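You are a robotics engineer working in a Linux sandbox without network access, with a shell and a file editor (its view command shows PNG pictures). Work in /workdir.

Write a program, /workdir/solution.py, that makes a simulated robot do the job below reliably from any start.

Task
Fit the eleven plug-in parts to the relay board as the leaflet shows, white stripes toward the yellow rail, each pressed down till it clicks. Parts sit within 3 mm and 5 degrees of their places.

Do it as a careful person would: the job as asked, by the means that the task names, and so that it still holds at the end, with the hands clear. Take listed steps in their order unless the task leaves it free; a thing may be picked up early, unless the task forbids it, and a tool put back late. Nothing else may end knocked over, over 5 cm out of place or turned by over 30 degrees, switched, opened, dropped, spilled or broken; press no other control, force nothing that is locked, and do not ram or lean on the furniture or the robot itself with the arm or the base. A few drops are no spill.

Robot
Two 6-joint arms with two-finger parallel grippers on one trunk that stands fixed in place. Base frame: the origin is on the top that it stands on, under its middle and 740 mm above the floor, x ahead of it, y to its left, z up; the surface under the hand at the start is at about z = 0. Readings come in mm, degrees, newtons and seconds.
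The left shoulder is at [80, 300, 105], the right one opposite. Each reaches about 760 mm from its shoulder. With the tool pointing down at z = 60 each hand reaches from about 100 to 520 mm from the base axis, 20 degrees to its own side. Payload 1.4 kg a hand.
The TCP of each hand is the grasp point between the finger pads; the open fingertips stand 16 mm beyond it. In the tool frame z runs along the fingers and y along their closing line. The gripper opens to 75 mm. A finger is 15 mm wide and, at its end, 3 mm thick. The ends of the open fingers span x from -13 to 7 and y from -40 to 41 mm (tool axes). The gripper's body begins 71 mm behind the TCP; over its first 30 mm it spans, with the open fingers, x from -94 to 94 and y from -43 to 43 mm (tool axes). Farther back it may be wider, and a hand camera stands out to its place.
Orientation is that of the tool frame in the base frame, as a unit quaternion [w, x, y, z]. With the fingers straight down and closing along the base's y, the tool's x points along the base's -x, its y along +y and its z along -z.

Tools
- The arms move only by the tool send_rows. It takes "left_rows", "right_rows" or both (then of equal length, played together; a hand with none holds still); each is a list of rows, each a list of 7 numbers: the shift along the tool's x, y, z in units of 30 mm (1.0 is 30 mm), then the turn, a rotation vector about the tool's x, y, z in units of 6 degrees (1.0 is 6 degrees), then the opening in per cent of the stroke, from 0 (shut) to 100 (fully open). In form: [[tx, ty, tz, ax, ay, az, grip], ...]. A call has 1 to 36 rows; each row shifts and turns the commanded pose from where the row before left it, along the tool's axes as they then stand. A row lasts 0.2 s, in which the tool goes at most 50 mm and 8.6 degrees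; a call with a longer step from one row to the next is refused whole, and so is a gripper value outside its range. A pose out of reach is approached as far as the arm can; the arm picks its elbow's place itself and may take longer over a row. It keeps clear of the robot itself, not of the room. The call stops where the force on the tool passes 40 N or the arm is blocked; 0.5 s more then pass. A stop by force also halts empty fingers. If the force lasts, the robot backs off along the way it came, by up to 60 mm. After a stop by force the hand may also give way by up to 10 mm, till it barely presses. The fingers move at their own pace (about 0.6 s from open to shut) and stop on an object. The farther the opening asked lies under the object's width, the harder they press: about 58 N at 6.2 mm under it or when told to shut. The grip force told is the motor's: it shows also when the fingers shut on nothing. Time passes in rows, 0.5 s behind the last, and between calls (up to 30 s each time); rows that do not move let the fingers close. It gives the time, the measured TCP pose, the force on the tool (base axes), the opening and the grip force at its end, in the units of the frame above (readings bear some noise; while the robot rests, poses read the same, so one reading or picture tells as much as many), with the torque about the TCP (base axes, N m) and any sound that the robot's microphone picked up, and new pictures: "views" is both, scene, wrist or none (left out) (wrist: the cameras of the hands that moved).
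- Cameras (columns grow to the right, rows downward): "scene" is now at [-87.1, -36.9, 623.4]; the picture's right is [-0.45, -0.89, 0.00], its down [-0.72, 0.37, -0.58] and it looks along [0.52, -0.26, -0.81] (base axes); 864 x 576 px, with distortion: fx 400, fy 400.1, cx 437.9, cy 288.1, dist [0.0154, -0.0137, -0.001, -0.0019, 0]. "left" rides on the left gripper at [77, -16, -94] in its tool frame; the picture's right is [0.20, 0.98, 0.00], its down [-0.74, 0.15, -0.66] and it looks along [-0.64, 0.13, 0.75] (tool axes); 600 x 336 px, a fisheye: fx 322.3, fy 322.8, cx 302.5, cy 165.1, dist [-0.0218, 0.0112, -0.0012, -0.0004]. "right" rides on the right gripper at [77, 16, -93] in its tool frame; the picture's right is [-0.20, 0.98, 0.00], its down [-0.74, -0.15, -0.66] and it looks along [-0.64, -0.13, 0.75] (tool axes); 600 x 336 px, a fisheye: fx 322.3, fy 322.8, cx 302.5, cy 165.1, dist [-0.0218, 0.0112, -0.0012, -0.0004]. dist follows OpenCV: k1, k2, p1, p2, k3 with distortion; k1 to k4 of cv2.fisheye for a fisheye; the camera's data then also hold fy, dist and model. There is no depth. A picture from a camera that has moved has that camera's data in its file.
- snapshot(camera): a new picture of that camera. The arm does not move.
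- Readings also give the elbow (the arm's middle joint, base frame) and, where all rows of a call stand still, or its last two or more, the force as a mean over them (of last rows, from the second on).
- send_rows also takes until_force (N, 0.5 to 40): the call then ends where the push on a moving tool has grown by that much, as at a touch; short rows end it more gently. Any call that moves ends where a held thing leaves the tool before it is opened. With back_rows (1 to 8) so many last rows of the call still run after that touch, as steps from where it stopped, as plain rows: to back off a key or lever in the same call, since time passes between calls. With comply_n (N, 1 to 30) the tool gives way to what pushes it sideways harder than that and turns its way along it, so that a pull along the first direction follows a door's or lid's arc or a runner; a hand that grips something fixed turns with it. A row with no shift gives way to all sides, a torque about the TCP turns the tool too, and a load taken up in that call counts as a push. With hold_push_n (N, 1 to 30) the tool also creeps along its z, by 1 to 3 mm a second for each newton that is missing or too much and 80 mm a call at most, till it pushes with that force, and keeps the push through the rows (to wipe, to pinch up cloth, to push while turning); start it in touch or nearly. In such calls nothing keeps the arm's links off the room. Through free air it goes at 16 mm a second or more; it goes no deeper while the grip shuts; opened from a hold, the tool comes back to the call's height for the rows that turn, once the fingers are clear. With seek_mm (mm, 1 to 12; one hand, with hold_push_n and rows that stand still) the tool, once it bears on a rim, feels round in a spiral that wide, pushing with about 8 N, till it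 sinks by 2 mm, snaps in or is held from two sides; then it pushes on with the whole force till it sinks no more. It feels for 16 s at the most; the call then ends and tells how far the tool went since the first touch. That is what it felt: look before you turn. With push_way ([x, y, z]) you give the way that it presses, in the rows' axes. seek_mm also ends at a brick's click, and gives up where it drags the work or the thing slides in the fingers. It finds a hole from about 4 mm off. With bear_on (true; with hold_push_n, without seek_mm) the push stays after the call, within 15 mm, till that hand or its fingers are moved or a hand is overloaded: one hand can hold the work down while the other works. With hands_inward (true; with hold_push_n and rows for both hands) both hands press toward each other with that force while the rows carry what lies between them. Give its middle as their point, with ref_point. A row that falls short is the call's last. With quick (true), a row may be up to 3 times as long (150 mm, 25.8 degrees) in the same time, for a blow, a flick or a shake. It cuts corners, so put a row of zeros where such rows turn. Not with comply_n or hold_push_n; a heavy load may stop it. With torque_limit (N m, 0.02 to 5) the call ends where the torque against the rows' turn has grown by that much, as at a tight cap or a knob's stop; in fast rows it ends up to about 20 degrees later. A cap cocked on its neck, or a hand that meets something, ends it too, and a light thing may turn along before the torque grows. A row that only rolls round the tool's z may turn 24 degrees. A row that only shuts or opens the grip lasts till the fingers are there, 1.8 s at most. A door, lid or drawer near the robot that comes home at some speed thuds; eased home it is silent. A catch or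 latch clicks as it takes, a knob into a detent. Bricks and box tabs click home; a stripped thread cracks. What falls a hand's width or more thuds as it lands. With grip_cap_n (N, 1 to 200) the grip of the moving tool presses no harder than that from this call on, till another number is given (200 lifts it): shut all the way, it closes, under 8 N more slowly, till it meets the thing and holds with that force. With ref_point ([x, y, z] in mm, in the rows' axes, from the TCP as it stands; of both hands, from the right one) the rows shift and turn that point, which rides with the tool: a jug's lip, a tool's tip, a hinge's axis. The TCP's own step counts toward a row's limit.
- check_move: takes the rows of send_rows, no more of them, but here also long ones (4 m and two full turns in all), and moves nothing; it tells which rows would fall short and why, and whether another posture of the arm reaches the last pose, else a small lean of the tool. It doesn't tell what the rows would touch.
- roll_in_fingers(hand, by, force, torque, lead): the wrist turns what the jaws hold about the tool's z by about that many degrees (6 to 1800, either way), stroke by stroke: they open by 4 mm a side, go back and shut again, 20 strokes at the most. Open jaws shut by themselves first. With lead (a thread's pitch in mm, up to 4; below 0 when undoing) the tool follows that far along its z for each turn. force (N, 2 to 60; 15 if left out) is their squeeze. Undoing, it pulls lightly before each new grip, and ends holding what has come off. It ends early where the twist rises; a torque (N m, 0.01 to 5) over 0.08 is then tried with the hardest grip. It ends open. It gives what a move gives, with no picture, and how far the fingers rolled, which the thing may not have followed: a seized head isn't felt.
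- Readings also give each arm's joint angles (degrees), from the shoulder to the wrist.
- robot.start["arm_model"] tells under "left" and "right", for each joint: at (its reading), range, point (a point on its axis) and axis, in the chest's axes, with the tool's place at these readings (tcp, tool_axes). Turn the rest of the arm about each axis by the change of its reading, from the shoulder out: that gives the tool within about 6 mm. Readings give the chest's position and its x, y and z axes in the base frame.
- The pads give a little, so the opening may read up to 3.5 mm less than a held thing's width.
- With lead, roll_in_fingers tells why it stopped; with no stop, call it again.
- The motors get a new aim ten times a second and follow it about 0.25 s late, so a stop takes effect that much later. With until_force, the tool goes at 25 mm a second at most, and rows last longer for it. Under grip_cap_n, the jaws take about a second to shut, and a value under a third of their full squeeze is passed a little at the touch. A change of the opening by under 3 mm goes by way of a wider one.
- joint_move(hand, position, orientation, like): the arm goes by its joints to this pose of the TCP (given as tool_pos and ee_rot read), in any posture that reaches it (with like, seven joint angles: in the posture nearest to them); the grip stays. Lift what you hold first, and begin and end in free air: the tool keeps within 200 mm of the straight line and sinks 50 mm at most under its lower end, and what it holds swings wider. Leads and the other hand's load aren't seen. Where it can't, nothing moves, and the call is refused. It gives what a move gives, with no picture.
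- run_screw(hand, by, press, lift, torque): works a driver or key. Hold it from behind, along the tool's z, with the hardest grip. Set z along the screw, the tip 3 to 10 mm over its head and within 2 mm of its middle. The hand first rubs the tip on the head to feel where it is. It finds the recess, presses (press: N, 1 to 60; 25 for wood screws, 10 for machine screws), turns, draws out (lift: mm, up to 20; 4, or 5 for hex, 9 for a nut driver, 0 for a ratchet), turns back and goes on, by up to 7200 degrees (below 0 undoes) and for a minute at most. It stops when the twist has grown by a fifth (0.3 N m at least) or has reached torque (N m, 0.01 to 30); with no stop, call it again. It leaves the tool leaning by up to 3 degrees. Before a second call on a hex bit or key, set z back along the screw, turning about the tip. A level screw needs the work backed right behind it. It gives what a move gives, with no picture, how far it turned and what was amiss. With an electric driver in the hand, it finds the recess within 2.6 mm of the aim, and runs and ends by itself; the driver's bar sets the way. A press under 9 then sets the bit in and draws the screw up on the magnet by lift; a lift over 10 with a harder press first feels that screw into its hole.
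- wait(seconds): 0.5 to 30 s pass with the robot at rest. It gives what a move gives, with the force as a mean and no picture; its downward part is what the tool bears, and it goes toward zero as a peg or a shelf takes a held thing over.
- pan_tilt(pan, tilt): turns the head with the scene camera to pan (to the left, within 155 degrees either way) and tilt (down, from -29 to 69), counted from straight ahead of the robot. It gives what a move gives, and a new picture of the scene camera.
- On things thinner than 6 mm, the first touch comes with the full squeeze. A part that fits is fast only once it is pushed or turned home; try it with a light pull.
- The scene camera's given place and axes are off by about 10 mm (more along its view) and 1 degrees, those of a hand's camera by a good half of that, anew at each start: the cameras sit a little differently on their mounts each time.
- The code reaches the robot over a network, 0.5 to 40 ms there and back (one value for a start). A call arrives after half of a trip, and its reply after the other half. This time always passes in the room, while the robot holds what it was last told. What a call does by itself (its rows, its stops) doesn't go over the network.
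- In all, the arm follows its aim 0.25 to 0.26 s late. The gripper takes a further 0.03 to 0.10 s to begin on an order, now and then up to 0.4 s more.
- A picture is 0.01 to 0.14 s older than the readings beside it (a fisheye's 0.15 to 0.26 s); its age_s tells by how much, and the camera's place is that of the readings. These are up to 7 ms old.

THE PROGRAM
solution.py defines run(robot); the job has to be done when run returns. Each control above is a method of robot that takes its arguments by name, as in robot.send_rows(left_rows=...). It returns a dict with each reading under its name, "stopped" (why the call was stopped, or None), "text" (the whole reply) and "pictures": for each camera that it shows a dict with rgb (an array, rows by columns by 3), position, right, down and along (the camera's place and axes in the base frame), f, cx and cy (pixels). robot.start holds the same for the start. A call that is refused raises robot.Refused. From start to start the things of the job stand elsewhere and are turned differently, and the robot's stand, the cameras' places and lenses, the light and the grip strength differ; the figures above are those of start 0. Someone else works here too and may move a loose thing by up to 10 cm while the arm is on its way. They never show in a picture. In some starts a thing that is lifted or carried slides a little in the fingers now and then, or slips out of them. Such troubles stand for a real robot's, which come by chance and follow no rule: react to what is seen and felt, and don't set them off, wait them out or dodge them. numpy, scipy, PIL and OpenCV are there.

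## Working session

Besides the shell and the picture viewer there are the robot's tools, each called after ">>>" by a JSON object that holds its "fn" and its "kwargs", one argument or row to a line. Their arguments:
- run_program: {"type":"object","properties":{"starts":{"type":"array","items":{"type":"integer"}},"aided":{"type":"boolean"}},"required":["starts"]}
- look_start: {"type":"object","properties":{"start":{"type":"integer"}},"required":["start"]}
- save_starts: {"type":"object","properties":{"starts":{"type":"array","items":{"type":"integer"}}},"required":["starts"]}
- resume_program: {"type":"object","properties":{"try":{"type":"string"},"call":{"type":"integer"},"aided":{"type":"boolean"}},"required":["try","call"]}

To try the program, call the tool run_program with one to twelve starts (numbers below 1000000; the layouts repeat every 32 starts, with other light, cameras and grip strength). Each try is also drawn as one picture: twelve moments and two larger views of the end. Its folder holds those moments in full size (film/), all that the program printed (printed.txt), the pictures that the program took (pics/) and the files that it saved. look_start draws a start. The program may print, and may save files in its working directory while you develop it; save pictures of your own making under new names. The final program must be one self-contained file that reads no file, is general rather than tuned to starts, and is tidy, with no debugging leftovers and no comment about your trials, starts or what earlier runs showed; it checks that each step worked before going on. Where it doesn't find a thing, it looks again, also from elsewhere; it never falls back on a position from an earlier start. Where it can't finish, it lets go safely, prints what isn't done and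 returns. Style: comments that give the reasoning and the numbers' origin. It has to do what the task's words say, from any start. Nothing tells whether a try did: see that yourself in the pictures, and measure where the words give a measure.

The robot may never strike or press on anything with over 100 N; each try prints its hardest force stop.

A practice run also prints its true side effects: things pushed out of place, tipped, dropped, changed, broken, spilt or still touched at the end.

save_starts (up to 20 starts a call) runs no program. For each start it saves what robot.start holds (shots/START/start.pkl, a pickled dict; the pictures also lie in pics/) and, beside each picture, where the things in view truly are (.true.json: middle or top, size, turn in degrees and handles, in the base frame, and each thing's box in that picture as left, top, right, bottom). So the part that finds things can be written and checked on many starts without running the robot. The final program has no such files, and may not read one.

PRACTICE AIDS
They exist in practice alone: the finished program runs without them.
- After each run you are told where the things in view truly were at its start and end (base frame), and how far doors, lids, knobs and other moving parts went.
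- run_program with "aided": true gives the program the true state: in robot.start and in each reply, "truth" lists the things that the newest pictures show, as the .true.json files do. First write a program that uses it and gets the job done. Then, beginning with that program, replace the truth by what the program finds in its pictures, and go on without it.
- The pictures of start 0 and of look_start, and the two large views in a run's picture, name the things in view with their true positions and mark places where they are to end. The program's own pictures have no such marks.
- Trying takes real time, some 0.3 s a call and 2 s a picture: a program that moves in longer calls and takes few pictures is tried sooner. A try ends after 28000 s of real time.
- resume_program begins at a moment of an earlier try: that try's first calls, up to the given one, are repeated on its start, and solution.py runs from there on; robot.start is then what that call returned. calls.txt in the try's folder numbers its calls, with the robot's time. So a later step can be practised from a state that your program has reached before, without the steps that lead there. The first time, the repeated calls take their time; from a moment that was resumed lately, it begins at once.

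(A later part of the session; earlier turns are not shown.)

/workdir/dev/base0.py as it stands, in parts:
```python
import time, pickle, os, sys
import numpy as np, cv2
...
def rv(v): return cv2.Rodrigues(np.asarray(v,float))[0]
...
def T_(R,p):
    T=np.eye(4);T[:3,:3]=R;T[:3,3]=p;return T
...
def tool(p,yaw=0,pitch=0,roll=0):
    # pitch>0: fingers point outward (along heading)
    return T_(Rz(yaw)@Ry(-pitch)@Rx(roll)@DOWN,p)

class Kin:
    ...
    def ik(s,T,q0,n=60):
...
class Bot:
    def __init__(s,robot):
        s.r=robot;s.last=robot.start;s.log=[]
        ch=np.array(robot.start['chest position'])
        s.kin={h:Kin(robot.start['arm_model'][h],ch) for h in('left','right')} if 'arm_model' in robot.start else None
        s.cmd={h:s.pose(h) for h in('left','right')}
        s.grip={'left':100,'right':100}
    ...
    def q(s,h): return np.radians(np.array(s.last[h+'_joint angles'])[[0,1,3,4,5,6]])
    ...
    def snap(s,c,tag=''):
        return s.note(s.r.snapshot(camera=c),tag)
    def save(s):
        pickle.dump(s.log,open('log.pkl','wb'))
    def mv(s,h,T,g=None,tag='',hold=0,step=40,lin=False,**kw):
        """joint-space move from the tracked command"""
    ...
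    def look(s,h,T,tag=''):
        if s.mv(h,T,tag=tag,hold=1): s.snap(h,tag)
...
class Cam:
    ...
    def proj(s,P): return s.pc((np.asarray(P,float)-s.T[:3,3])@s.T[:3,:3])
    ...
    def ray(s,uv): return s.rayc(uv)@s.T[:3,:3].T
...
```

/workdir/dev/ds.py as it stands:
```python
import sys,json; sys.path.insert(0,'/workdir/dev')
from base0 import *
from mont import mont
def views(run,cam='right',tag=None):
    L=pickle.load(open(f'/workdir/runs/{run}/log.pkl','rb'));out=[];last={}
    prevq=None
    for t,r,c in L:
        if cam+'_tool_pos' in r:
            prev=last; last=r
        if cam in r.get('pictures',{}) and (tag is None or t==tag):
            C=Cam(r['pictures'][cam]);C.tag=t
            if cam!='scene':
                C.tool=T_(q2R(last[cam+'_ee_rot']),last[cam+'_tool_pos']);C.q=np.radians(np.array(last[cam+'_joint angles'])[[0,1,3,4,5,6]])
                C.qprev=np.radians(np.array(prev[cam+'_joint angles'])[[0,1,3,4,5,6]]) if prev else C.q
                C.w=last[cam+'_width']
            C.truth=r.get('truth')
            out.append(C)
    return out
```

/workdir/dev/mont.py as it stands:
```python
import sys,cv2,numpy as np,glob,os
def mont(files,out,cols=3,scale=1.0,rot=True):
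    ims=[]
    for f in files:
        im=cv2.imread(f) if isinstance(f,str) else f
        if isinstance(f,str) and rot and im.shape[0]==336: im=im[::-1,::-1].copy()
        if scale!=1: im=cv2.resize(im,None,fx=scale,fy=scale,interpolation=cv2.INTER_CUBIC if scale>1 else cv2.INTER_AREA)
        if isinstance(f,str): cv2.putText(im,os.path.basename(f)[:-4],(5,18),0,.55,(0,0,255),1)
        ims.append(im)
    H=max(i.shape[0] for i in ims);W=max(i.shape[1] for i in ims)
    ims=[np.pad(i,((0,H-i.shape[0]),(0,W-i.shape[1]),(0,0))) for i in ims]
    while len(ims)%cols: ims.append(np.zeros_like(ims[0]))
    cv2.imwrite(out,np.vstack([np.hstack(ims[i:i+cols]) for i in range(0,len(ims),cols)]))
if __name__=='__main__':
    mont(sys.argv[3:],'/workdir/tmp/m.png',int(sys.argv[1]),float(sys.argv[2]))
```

View /workdir/tmp/m.png

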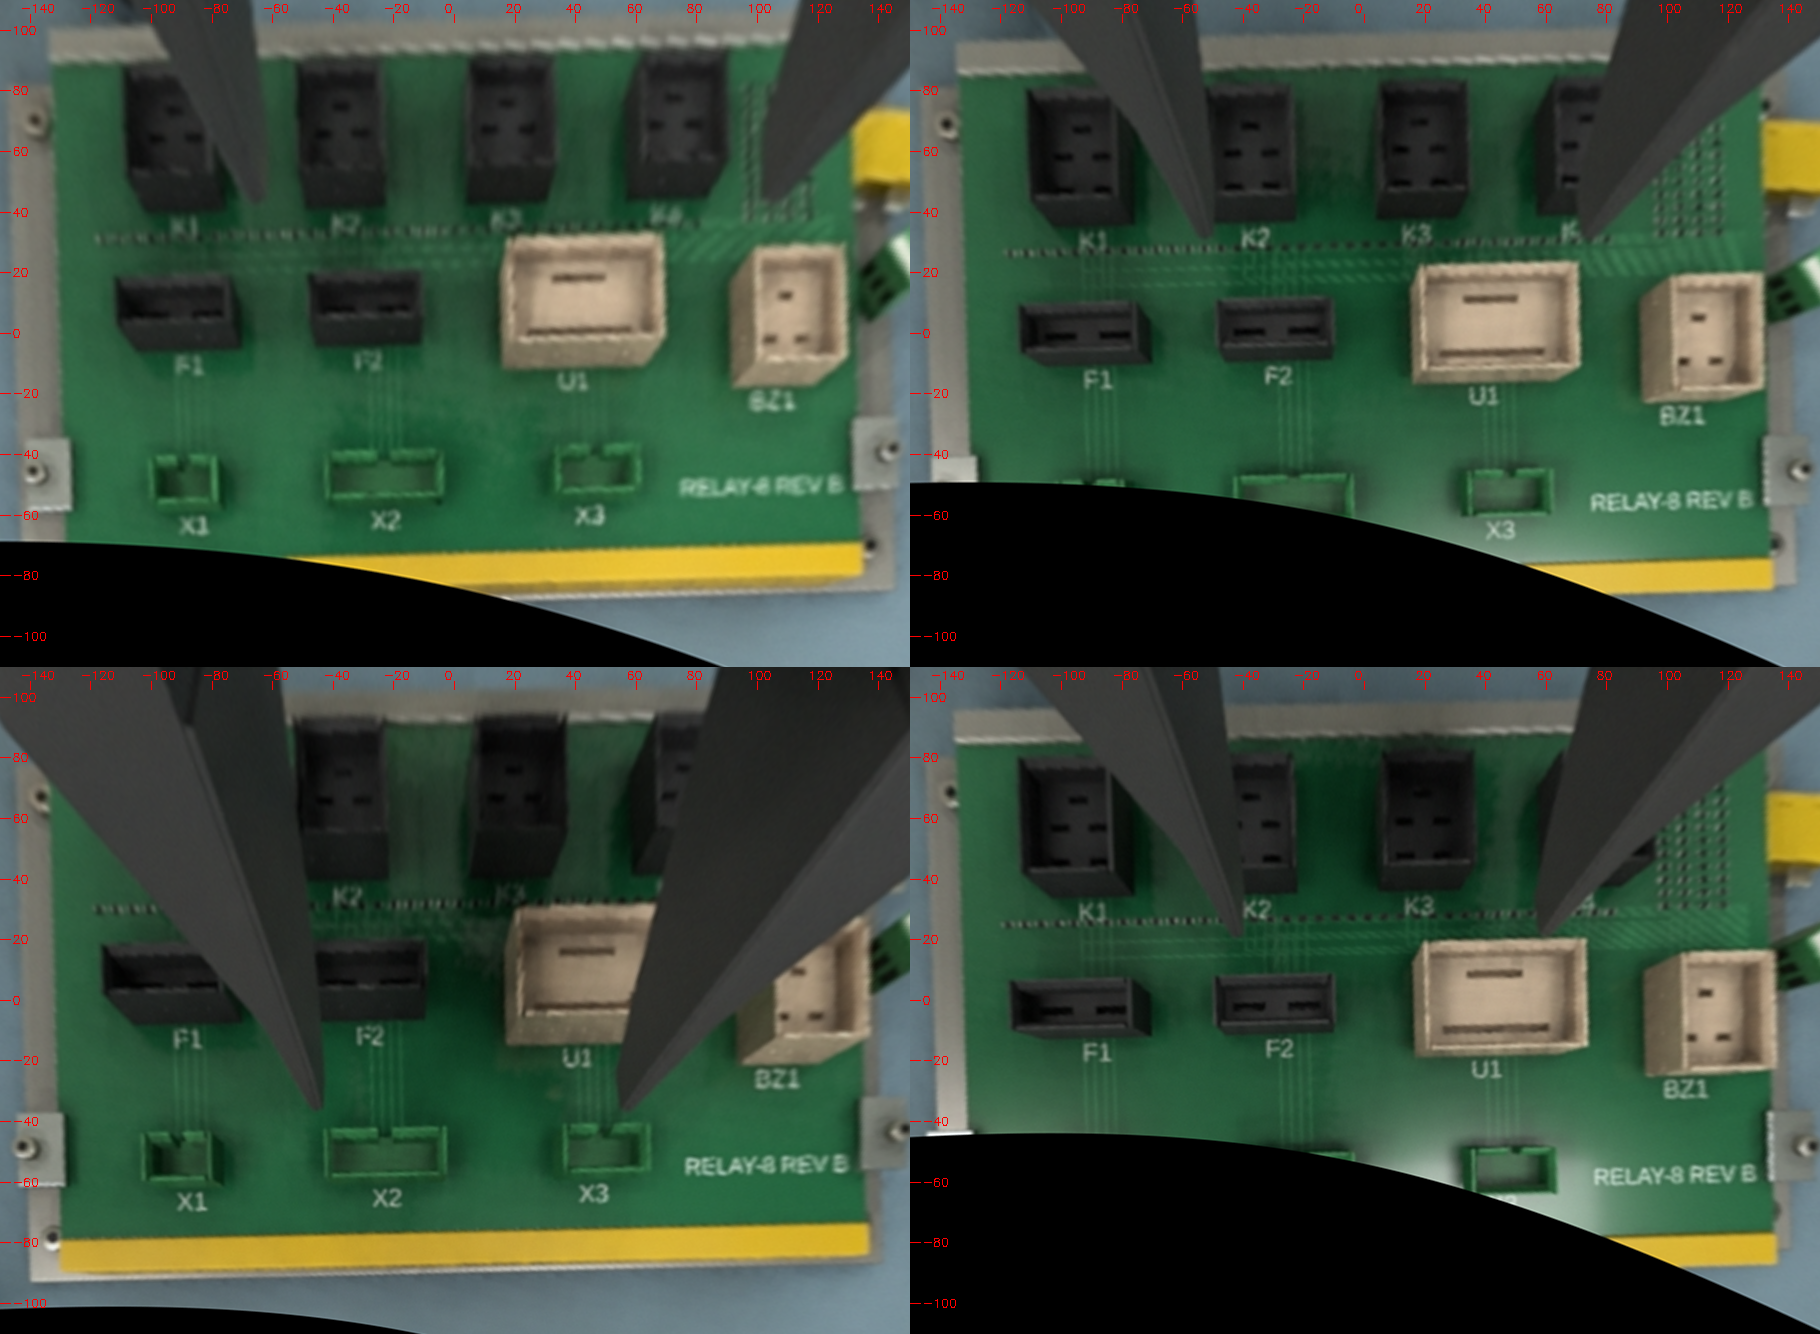

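```bash
cd /workdir; sed -i 's/^import time, pickle, os, sys/import time, pickle, os, sys, builtins\n_LOGF=[]\ndef print(*a,**k):\n    if not RUNNING: return builtins.print(*a,**k)\n    with open("log.txt","a") as f: builtins.print(*a,file=f,**k)\nRUNNING=[]/; s/        s.r=robot;s.last=robot.start;s.log=\[\]/        RUNNING.append(1);s.r=robot;s.last=robot.start;s.log=[]/' dev/base0.py
cat > dev/exp4.py <<'E'
def run(robot):
    b=Bot(robot)
    try:
        truth=robot.start['truth']
        for h,sy in (('left',1),('right',-1)):
            T=tool([330,300*sy,140],0,8) if h=='left' else tool([200,-450,140],-40,8)
            for g in (100,75,50,25,0):
                b.mv(h,T,g=g,hold=5,tag='fing');b.snap(h,'fing')
            b.mv(h,T,g=100,hold=3)
        h='right'
        for t in truth:
            if t['name'] in('kitting block','leaflet'):continue
            c=np.array(t['centre']);d=c[:2]-[60,-300];r=np.hypot(*d);hd=np.degrees(np.arctan2(d[1],d[0]))
            if r>430 or c[1]>-60 or c[0]>440:continue
            b.mv(h,tool([*(np.array([60,-300])+d/r*max(r,250)),130],hd,10),tag='over')
            for az,pit in ((-115,0),(-70,20),(-35,0),(0,30),(0,-15),(35,0),(70,20),(115,0)):
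                T=tool([0,0,0],hd+az,pit)
                T[:3,3]=c-T[:3,:3]@np.array([35,5,20.])
                T[2,3]=max(T[2,3],62)
                if b.kin[h].ik(T,b.q(h))[1]>.5:continue
                b.look(h,T,tag='part '+t['name'])
            b.mv(h,tool([*(np.array([60,-300])+d/r*max(r,250)),130],hd,10),tag='over')
    finally:
        b.save()
E
cat dev/base0.py dev/exp4.py > solution.py
```

```text
(no output)
```

>>> {"fn": "run_program", "kwargs": {
  "starts": [3,7],
  "aided": true
}}

```text
start 3: the program ran to its end; ended at 144 s after 106 calls; force stops 0; side effects: none; picture: runs/007_start3/film.png
truly, at the start (base frame, mm): blue relay middle [464.0, -52.0, 19.0], turned -38.0 degrees; orange relay middle [380.0, -39.0, 17.0], turned 21.0 degrees; orange relay middle [263.0, -277.0, 19.0], turned -34.0 degrees; blue relay middle [746.0, -321.0, 19.0], turned -123.0 degrees; red fuse middle [136.0, 84.0, 5.0], turned 150.0 degrees; yellow fuse middle [402.0, -443.0, 5.0], turned 38.0 degrees; processor module middle [369.0, -428.0, 13.0], turned 33.0 degrees; plug-in buzzer middle [202.0, -105.0, 16.0], turned 61.0 degrees; three-way terminal block middle [434.0, -371.0, 13.0], turned -118.0 degrees; six-way terminal block middle [537.0, -509.0, 13.0], turned 179.0 degrees; four-way terminal block middle [109.0, -11.0, 13.0], turned -164.0 degrees; kitting block middle [633.0, -385.0, 6.0], turned -45.0 degrees; leaflet middle [588.0, 55.0, 133.0], turned -45.0 degrees; kitting block middle [251.0, -4.0, 6.0], turned -45.0 degrees
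truly, at the end (base frame, mm): blue relay middle [464.0, -52.0, 19.0], turned -38.0 degrees; orange relay middle [380.0, -39.0, 17.0], turned 21.0 degrees; orange relay middle [263.0, -277.0, 19.0], turned -34.0 degrees; blue relay middle [746.0, -321.0, 19.0], turned -123.0 degrees; red fuse middle [136.0, 84.0, 5.0], turned 150.0 degrees; yellow fuse middle [402.0, -443.0, 5.0], turned 38.0 degrees; processor module middle [369.0, -428.0, 13.0], turned 33.0 degrees; plug-in buzzer middle [202.0, -105.0, 16.0], turned 61.0 degrees; three-way terminal block middle [434.0, -371.0, 13.0], turned -118.0 degrees; six-way terminal block middle [537.0, -509.0, 13.0], turned 179.0 degrees; four-way terminal block middle [109.0, -11.0, 13.0], turned -164.0 degrees; kitting block middle [633.0, -385.0, 6.0], turned -45.0 degrees; kitting block middle [251.0, -4.0, 6.0], turned -45.0 degrees; leaflet middle [588.0, 55.0, 133.0], turned -45.0 degrees

start 7: the program ran to its end; ended at 139 s after 112 calls; force stops 0; side effects: none; picture: runs/007_start7/film.png
truly, at the start (base frame, mm): blue relay middle [391.0, 242.0, 19.0], turned 73.0 degrees; orange relay middle [60.0, 61.0, 19.0], turned 96.0 degrees; orange relay middle [534.0, 55.0, 19.0], turned 59.0 degrees; blue relay middle [155.0, -291.0, 19.0], turned -178.0 degrees; red fuse middle [317.0, 213.0, 5.0], turned 179.0 degrees; yellow fuse middle [199.0, -465.0, 5.0], turned 175.0 degrees; processor module middle [497.0, -533.0, 13.0], turned -36.0 degrees; plug-in buzzer middle [454.0, -264.0, 16.0], turned 114.0 degrees; three-way terminal block middle [228.0, -226.0, 13.0], turned -137.0 degrees; six-way terminal block middle [193.0, -371.0, 13.0], turned 101.0 degrees; four-way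 terminal block middle [181.0, -106.0, 13.0], turned 91.0 degrees; kitting block middle [325.0, -470.0, 6.0], turned -90.0 degrees; kitting block middle [325.0, 70.0, 6.0], turned -90.0 degrees
truly, at the end (base frame, mm): blue relay middle [391.0, 242.0, 19.0], turned 73.0 degrees; orange relay middle [60.0, 61.0, 19.0], turned 96.0 degrees; orange relay middle [534.0, 55.0, 19.0], turned 59.0 degrees; blue relay middle [155.0, -291.0, 19.0], turned -178.0 degrees; red fuse middle [317.0, 213.0, 5.0], turned 179.0 degrees; plug-in buzzer middle [454.0, -264.0, 16.0], turned 114.0 degrees; three-way terminal block middle [228.0, -226.0, 13.0], turned -137.0 degrees; six-way terminal block middle [193.0, -371.0, 13.0], turned 101.0 degrees; four-way terminal block middle [181.0, -106.0, 13.0], turned 91.0 degrees; kitting block middle [325.0, 70.0, 6.0], turned -90.0 degrees; kitting block middle [325.0, -470.0, 6.0], turned -90.0 degrees; leaflet middle [618.0, -204.0, 133.0], turned -92.0 degrees
```

```bash
cd /workdir; ls runs; cat > /tmp/a.py <<'E'
import sys; sys.path.insert(0,'/workdir/dev')
from ds import *
ims=[]
for run in sys.argv[1:]:
  for C in views(run):
    if not C.tag.startswith('part'):continue
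    ts=[t for t in C.truth if t['name']==C.tag[5:]]
    if not ts: continue
    t=min(ts,key=lambda t:np.linalg.norm(t['centre']-C.tool[:3,3]))
    u,v=C.proj(t['centre']);im=cv2.getRectSubPix(C.img,(130,130),(u,v))[::-1,::-1,::-1]
    ims.append(cv2.resize(im,(240,240),interpolation=cv2.INTER_CUBIC))
print(len(ims))
mont(ims,'tmp/m.png',8)
E
python3 /tmp/a.py $(ls runs | tail -2)
```

```text
002_start1
004_start0
005_start0
006_start0
007_start3
007_start7
77
```

View /workdir/tmp/m.png

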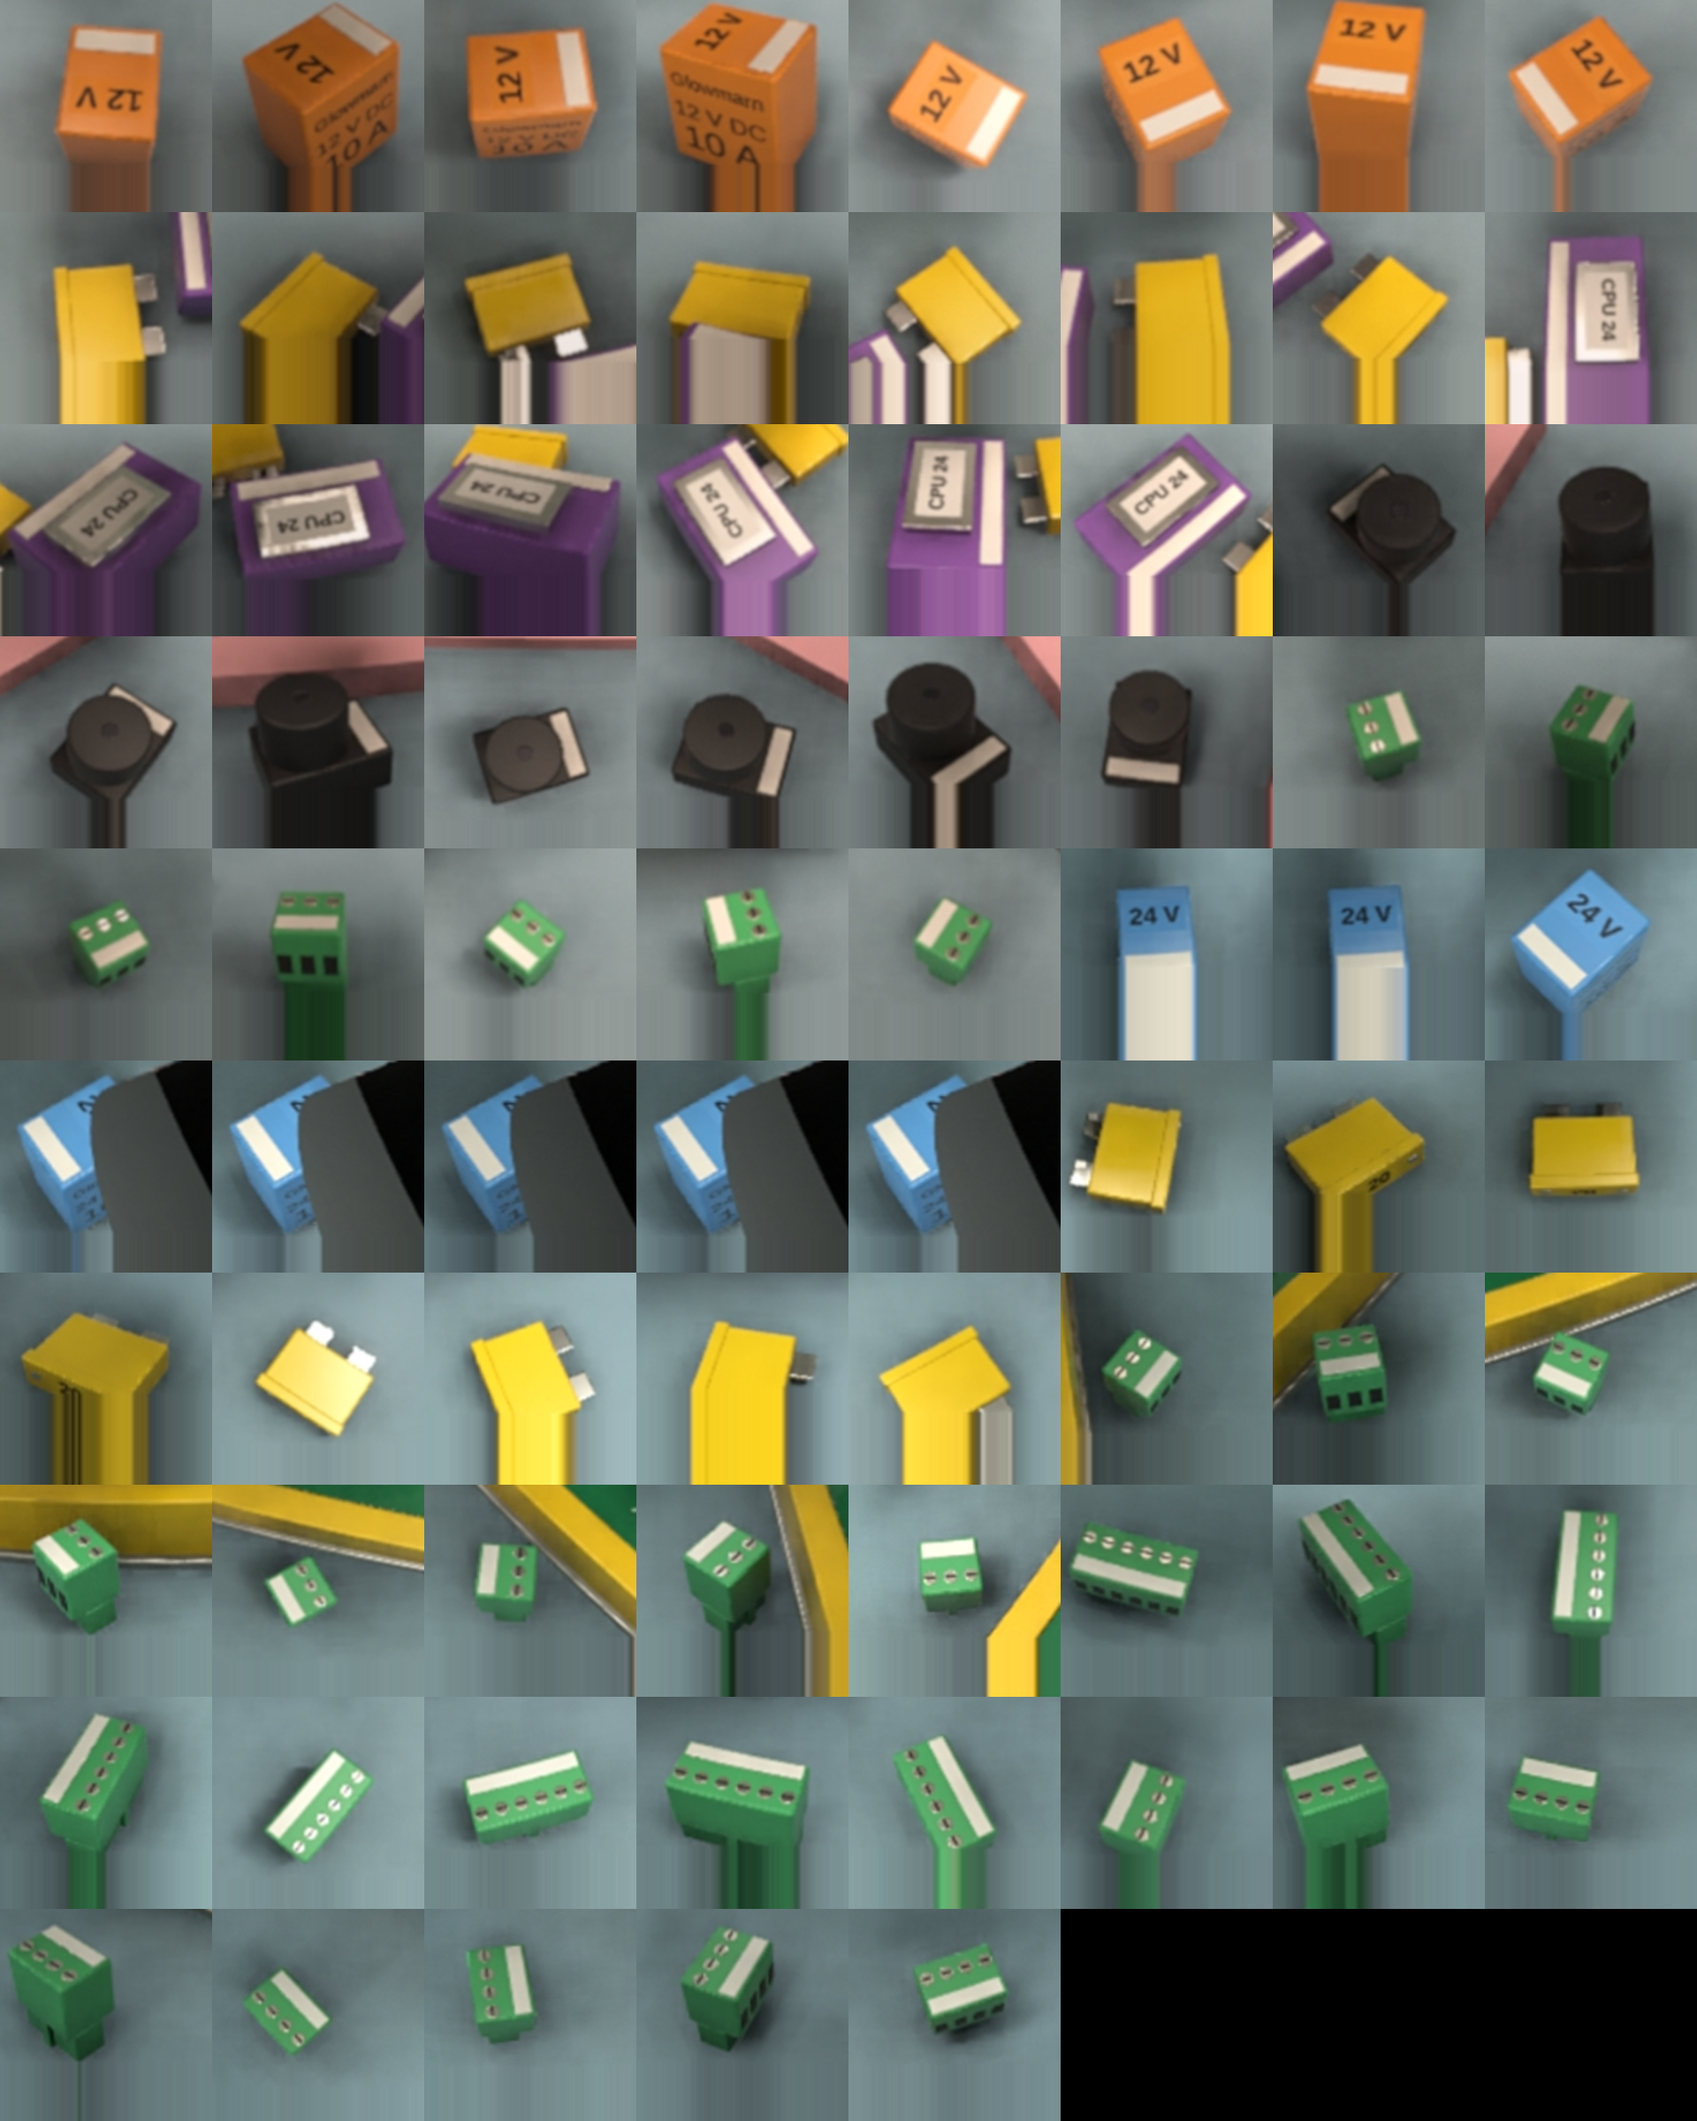

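```bash
cd /workdir; cat > /tmp/a.py <<'E'
import sys; sys.path.insert(0,'/workdir/dev')
from ds import *
V=views('007_start3',tag='fing')
ims=[cv2.resize(V[i].img[:,:,::-1],None,fx=1.6,fy=1.6,interpolation=cv2.INTER_CUBIC) for i in (0,2,4)]
ims=[np.clip((im/255.)**.55*255,0,255).astype(np.uint8) for im in ims]
for im,i in zip(ims,(0,2,4)):
    C=V[i];X=np.linalg.inv(C.tool)@C.T;c=Cam.__new__(Cam);c.__dict__=dict(C.__dict__);c.T=X
    print(C.w)
    for a in range(0,600,50): cv2.putText(im,str(a),(int(a*1.6),12),0,.4,(0,0,255)); cv2.line(im,(int(a*1.6),0),(int(a*1.6),20),(0,0,255))
    for a in range(0,336,50): cv2.putText(im,str(a),(12,int(a*1.6)),0,.4,(0,0,255)); cv2.line(im,(0,int(a*1.6)),(10,int(a*1.6)),(0,0,255))
    for s in(-1,1):
        for p in ([7,s*C.w/2,16],[-13,s*C.w/2,16],[0,s*C.w/2,0]):
            u=c.proj(p)*1.6;cv2.circle(im,(int(u[0]),int(u[1])),3,(0,0,255),1)
V=views('006_start0',tag='board')
ims.append(cv2.resize(V[7].img[:,:,::-1],None,fx=1.6,fy=1.6,interpolation=cv2.INTER_CUBIC))
mont(ims,'tmp/m.png',2)
E
python3 /tmp/a.py
```

```text
75.0
37.9
0.0
```

View /workdir/tmp/m.png

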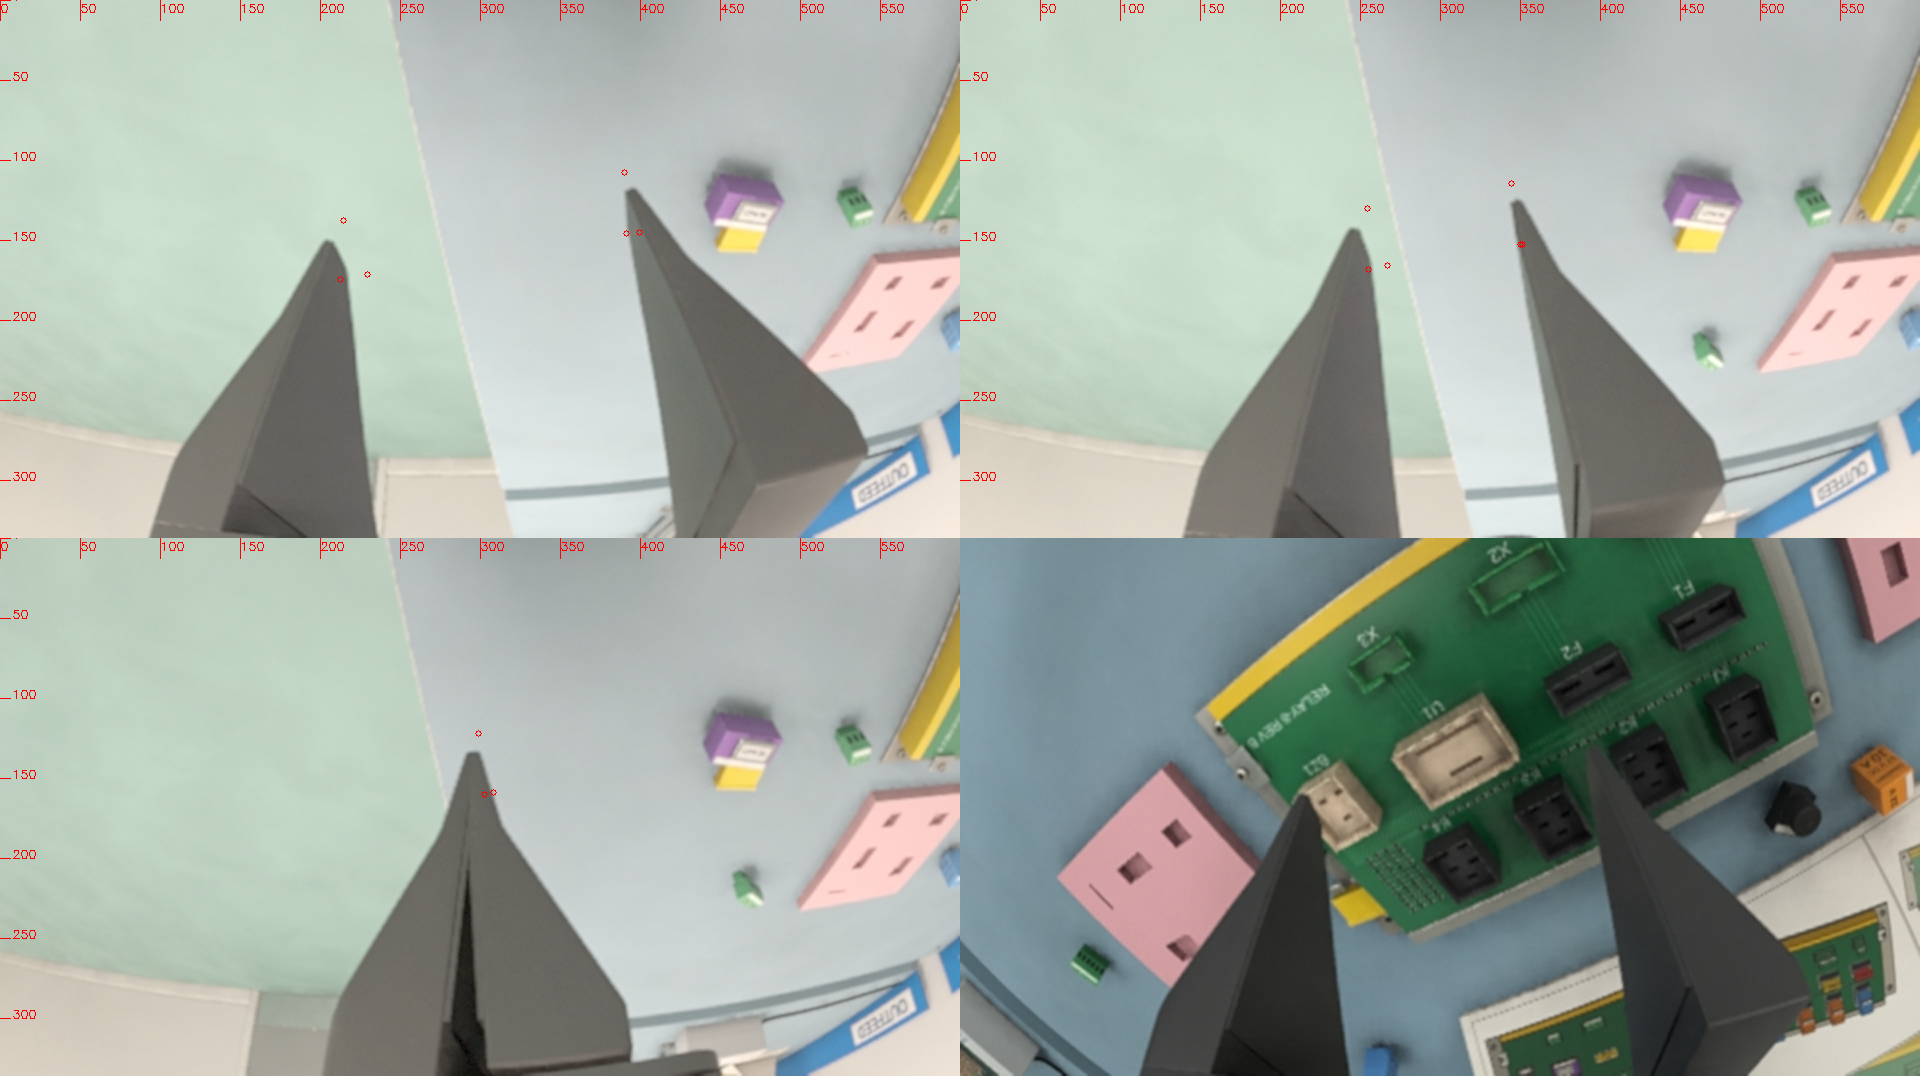

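```bash
cd /workdir; cat > dev/eng0.py <<'E'
from base0 import *
from scipy.spatial import ConvexHull
COL=dict(bench=(108,130,145),pcb=(30,100,55),rail=(205,165,45),steel=(150,150,140),black=(36,36,38),beige=(190,168,140),
  header=(45,115,60),hole=(15,15,15),white=(215,212,200),orange=(215,120,45),blue=(75,145,210),red=(195,40,35),yellow=(215,175,30),
  purple=(105,50,135),green=(55,145,80),finger=(52,52,52),pink=(205,145,150),lid=(150,150,145))
MATS=list(COL);RGB=np.array([COL[m] for m in MATS],float)
def box(x0,x1,y0,y1,z0,z1,m): return (np.array([[x,y,z] for x in(x0,x1) for y in(y0,y1) for z in(z0,z1)],float),m)
class Shape:
    def __init__(s,solids,step=2.0):
        N=[];st=[];mat=[];E=[];sid=[];off=0;s.V=np.vstack([v for v,m in solids])
        for k,(V,m) in enumerate(solids):
            eq=ConvexHull(V).equations;pl=[]
            for e in eq:
                if not any(np.abs(e-p).max()<1e-4 for p in pl):pl.append(e)
            pl=np.array(pl);on=np.abs(V@pl[:,:3].T+pl[:,3])<1e-4
            for i in range(len(V)):
                for j in range(i):
                    if (on[i]&on[j]).sum()>=2:E.append((off+i,off+j))
            st.append(len(mat));N.append(pl);mat+=[MATS.index(m)]*len(pl);sid+=[k]*len(pl);off+=len(V)
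        s.pl=np.vstack(N);s.st=np.array(st);s.mat=np.array(mat);s.sid=np.array(sid)
        I=[];F=[]
        for i,j in E:
            L=np.linalg.norm(s.V[i]-s.V[j])
            if L<1.2:continue
            n=max(1,int(L/min(max(step,L/25),step*3)))
            I+=[(i,j)]*n;F+=list((np.arange(n)+.5)/n)
        s.I=np.array(I);s.F=np.array(F)
        s.P=s.pts(s.V);t=s.V[s.I[:,1]]-s.V[s.I[:,0]];s.tan=t/np.linalg.norm(t,axis=1)[:,None]
        # drop samples buried inside another solid
        d=np.maximum.reduceat(s.P@s.pl[:,:3].T+s.pl[:,3],s.st,axis=1).min(1);k=d>-1e-3
        s.I,s.F,s.P,s.tan=s.I[k],s.F[k],s.P[k],s.tan[k]
        s.c=(s.V.max(0)+s.V.min(0))/2;s.r=np.linalg.norm(s.V-s.c,axis=1).max()
    def pts(s,V): return V[s.I[:,0]]*(1-s.F[:,None])+V[s.I[:,1]]*s.F[:,None]
    def cast(s,o,D):
        t=np.full(len(D),np.inf);f=np.full(len(D),-1)
        c=s.c-o;k=np.flatnonzero(c@c-np.maximum(D@c,0)**2<s.r**2)
        if not len(k):return t,f
        h=(s.pl[:,:3]@o+s.pl[:,3]).astype(np.float32)
        den=(s.pl[:,:3].astype(np.float32)@D[k].T.astype(np.float32));den[np.abs(den)<1e-7]=1e-7
        tt=-h[:,None]/den;en=np.where(den<0,tt,-1e9)
        a=np.maximum.reduceat(en,s.st);b=np.minimum.reduceat(np.where(den>0,tt,1e9),s.st)
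        a[(a>b)|(a<0)]=np.inf
        j=a.argmin(0);tk=a[j,np.arange(len(k))]
        ff=np.where(s.sid[:,None]==j,en,-2e9).argmax(0)
        t[k]=tk;f[k]=np.where(np.isfinite(tk),ff,-1)
        return t,f
def cast(scene,o,D):
    """depth, body, material, normal"""
    t=np.full(len(D),1e5);b=np.full(len(D),-1);m=np.zeros(len(D),int);n=np.tile([0,0,1.],(len(D),1))
    for i,(S,T) in enumerate(scene):
        R=T[:3,:3];ti,f=S.cast((o-T[:3,3])@R,D@R);k=ti<t
        t[k]=ti[k];b[k]=i;m[k]=S.mat[f[k]];n[k]=S.pl[f[k],:3]@R.T
    return t,b,m,n
OPP=np.array([[1/3,1/3,1/3],[1,-1,0],[.5,.5,-1]])*np.array([[1],[.9],[.75]])
def feat(rgb): return np.asarray(rgb,np.float32)@OPP.T.astype(np.float32)
def shade(m,n): return RGB[m]*(.62+.38*np.clip(n[:,2:3],-.3,1))
def edges(cam,scene,i,skip=(MATS.index('finger'),)):
    S,T=scene[i];R=T[:3,:3];o=cam.T[:3,3]
    P=S.P@R.T+T[:3,3];tan=S.tan@R.T;uv=cam.proj(P);H,W=cam.img.shape[:2]
    D=P-o;L=np.linalg.norm(D,axis=1);D/=L[:,None];side=np.cross(D,tan);sn=np.linalg.norm(side,axis=1)
    k=np.flatnonzero((uv>4).all(1)&(uv[:,0]<W-5)&(uv[:,1]<H-5)&(sn>.25)&(D@cam.T[:3,2]>.3))
    side=side[k]/sn[k,None];D=D[k];L=L[k];n=len(k)
    t,b,m,nn=cast(scene,o,np.vstack([D+side*(e/cam.f[0]) for e in(-.1,.1)]))
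    t=t.reshape(2,n);b=b.reshape(2,n);m=m.reshape(2,n);nn=nn.reshape(2,n,3)
    j=t.argmin(0);ar=np.arange(n)
    ok=(np.abs(t[j,ar]-L)<.5)&(b[j,ar]==i)&((m[0]!=m[1])|((nn[0]*nn[1]).sum(1)<.8)|(np.abs(t[0]-t[1])>3))
    k,side,D,L=k[ok],side[ok],D[ok],L[ok];n=len(k)
    t,b,m,nn=cast(scene,o,np.vstack([D+side*(e/cam.f[0]) for e in(-2.5,-1,1,2.5,-7,7)]))
    c=feat(shade(m,nn)).reshape(6,n,3);m=m.reshape(6,n);b=b.reshape(6,n)
    dc=(c[2]+c[3]-c[1]-c[0])/2
    clean=(np.linalg.norm(c[0]-c[1],axis=1)+np.linalg.norm(c[2]-c[3],axis=1))<.5*np.linalg.norm(dc,axis=1)+1
    ok=clean&(np.linalg.norm(dc,axis=1)>6)&~(np.isin(m,skip)&(b!=i)).any(0)
    k,side,dc,same=k[ok],side[ok],dc[ok],(m[1]==m[2])[ok]
    tn=cam.proj(P[k]+.2*tan[k])-uv[k];tn/=np.linalg.norm(tn,axis=1)[:,None];nr=np.c_[-tn[:,1],tn[:,0]]
    nr*=np.sign(((cam.proj(P[k]+.2*side)-uv[k])*nr).sum(1))[:,None]
    return dict(k=k,P=P[k],uv=uv[k],nr=nr,dc=dc,same=same)
def search(cam,e,rng):
    if not hasattr(cam,'F'):cam.F=cv2.GaussianBlur(feat(cam.img),(0,0),.6)
    if not len(e['k']): return np.zeros(0),np.zeros(0)
    s=np.arange(-rng-1,rng+1.01,.5);nr=e['nr'];tn=np.c_[nr[:,1],-nr[:,0]]
    pr=0
    for a in(-1.2,0,1.2):
        q=(e['uv'][:,None]+a*tn[:,None]+s[None,:,None]*nr[:,None]).astype(np.float32)
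        pr=pr+cv2.remap(cam.F,q[...,0],q[...,1],cv2.INTER_CUBIC,borderMode=cv2.BORDER_REPLICATE)/3
    g=pr[:,4:]-pr[:,:-4];s=s[2:-2]
    mag=np.linalg.norm(e['dc'],axis=1);u=e['dc']/mag[:,None]
    al=(g*u[:,None]).sum(2);gm=np.linalg.norm(g,axis=2)+1e-6
    sc=np.maximum(al,0)*np.clip(al/gm,0,1)**2
    pk=np.zeros_like(sc);pk[:,1:-1]=np.where((sc[:,1:-1]>=sc[:,:-2])&(sc[:,1:-1]>sc[:,2:]),sc[:,1:-1],0)
    val=np.minimum(pk/(.45*mag[:,None]),1)*np.exp(-.7*(s/rng)**2)+1e-4*pk
    j=np.clip(val.argmax(1),1,len(s)-2);ar=np.arange(len(j))
    a,b,c=al[ar,j-1],al[ar,j],al[ar,j+1]
    off=s[j]+.5*np.clip(.5*(a-c)/np.minimum(a-2*b+c,-1e-6),-1,1)
    st=pk[ar,j];w=np.clip((st-2)/14,0,1)*np.clip(st/(.25*mag),0,1)
    return off,w
def jac(cam,P,nr):
    """d(normal offset)/d(world point)"""
    u0=cam.proj(P)
    return np.stack([((cam.proj(P+.01*np.eye(3)[a])-u0)*nr).sum(1)/.01 for a in range(3)],1)
def twist(x,c):
    R=rv(x[3:]);return T_(R,c-R@c+x[:3])
def render(cam,scene):
    H,W=cam.img.shape[:2];uv=np.stack(np.meshgrid(np.arange(W),np.arange(H)),-1).reshape(-1,2).astype(float)
    D=cam.ray(uv);out=[]
    for a in range(0,len(D),20000):
        t,b,m,n=cast(scene,cam.T[:3,3],D[a:a+20000]);out.append(shade(m,n))
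    return np.vstack(out).reshape(H,W,3).astype(np.uint8)
def draw(cam,es,sc=2,offs=None,img=None):
    im=cv2.resize((cam.img if img is None else img)[:,:,::-1],None,fx=sc,fy=sc,interpolation=cv2.INTER_CUBIC)
    im=np.clip((im/255.)**.7*255,0,255).astype(np.uint8)
    for e in es:
        for u in e['uv']:cv2.circle(im,(int((u[0]+.5)*sc*16-8),int((u[1]+.5)*sc*16-8)),14,(0,0,255),-1,cv2.LINE_AA,4)
    return im
E
cat > /tmp/a.py <<'E'
import sys; sys.path.insert(0,'/workdir/dev')
from ds import *
V=views('007_start3',tag='fing')
C=V[0];X=np.linalg.inv(C.tool)@C.T;C.T=X
W=[75,37.9,0]
pts={'tip in':[(391,119),(345,126),(296,134)],'tip out':[(398,118),(351,125),(300,134)],'knee':[(431,163),(377,171),(314,181)],'sh':[(533,257),(470,275),(390,293)],'co':[(542,283),(477,299),(396,320)],'fi':[(473,304),(394,322),None],'pad':[(459,276),(386,289),(293,305)],
'Ltip':[(204,150),(246,143),(292,134)],'Lknee':[(175,201),(219,191),(275,181)],'Lsh':[(108,291),(151,292),(211,293)],'Lpad':[(149,303),(209,306),None],'Lback':[(216,170),(255,163),None]}
for k,v in pts.items():
    sg=-1 if k[0]=='L' else 1
    A=np.zeros((3,3));b=np.zeros(3)
    for w,u in zip(W,v):
        if u is None: continue
        d=C.ray(np.array(u,float));o=X[:3,3]-[0,sg*w/2,0];M=np.eye(3)-np.outer(d,d);A+=M;b+=M@o
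    print(k,np.linalg.solve(A,b))
E
python3 /tmp/a.py
```

```text
tip in [ 6.61 -1.24  8.52]
tip out [8.91 0.87 5.06]
knee [  8.9    5.57 -21.56]
sh [ 10.18  21.92 -62.45]
co [  8.7   22.38 -68.8 ]
fi [  8.78   2.82 -69.34]
pad [ 13.05   0.7  -63.49]
Ltip [ 7.57 -2.67  7.51]
Lknee [  9.56  -7.17 -20.74]
Lsh [  9.21 -22.7  -58.03]
Lpad [ 11.82  -2.11 -62.85]
Lback [-6.   -3.26 10.44]
```

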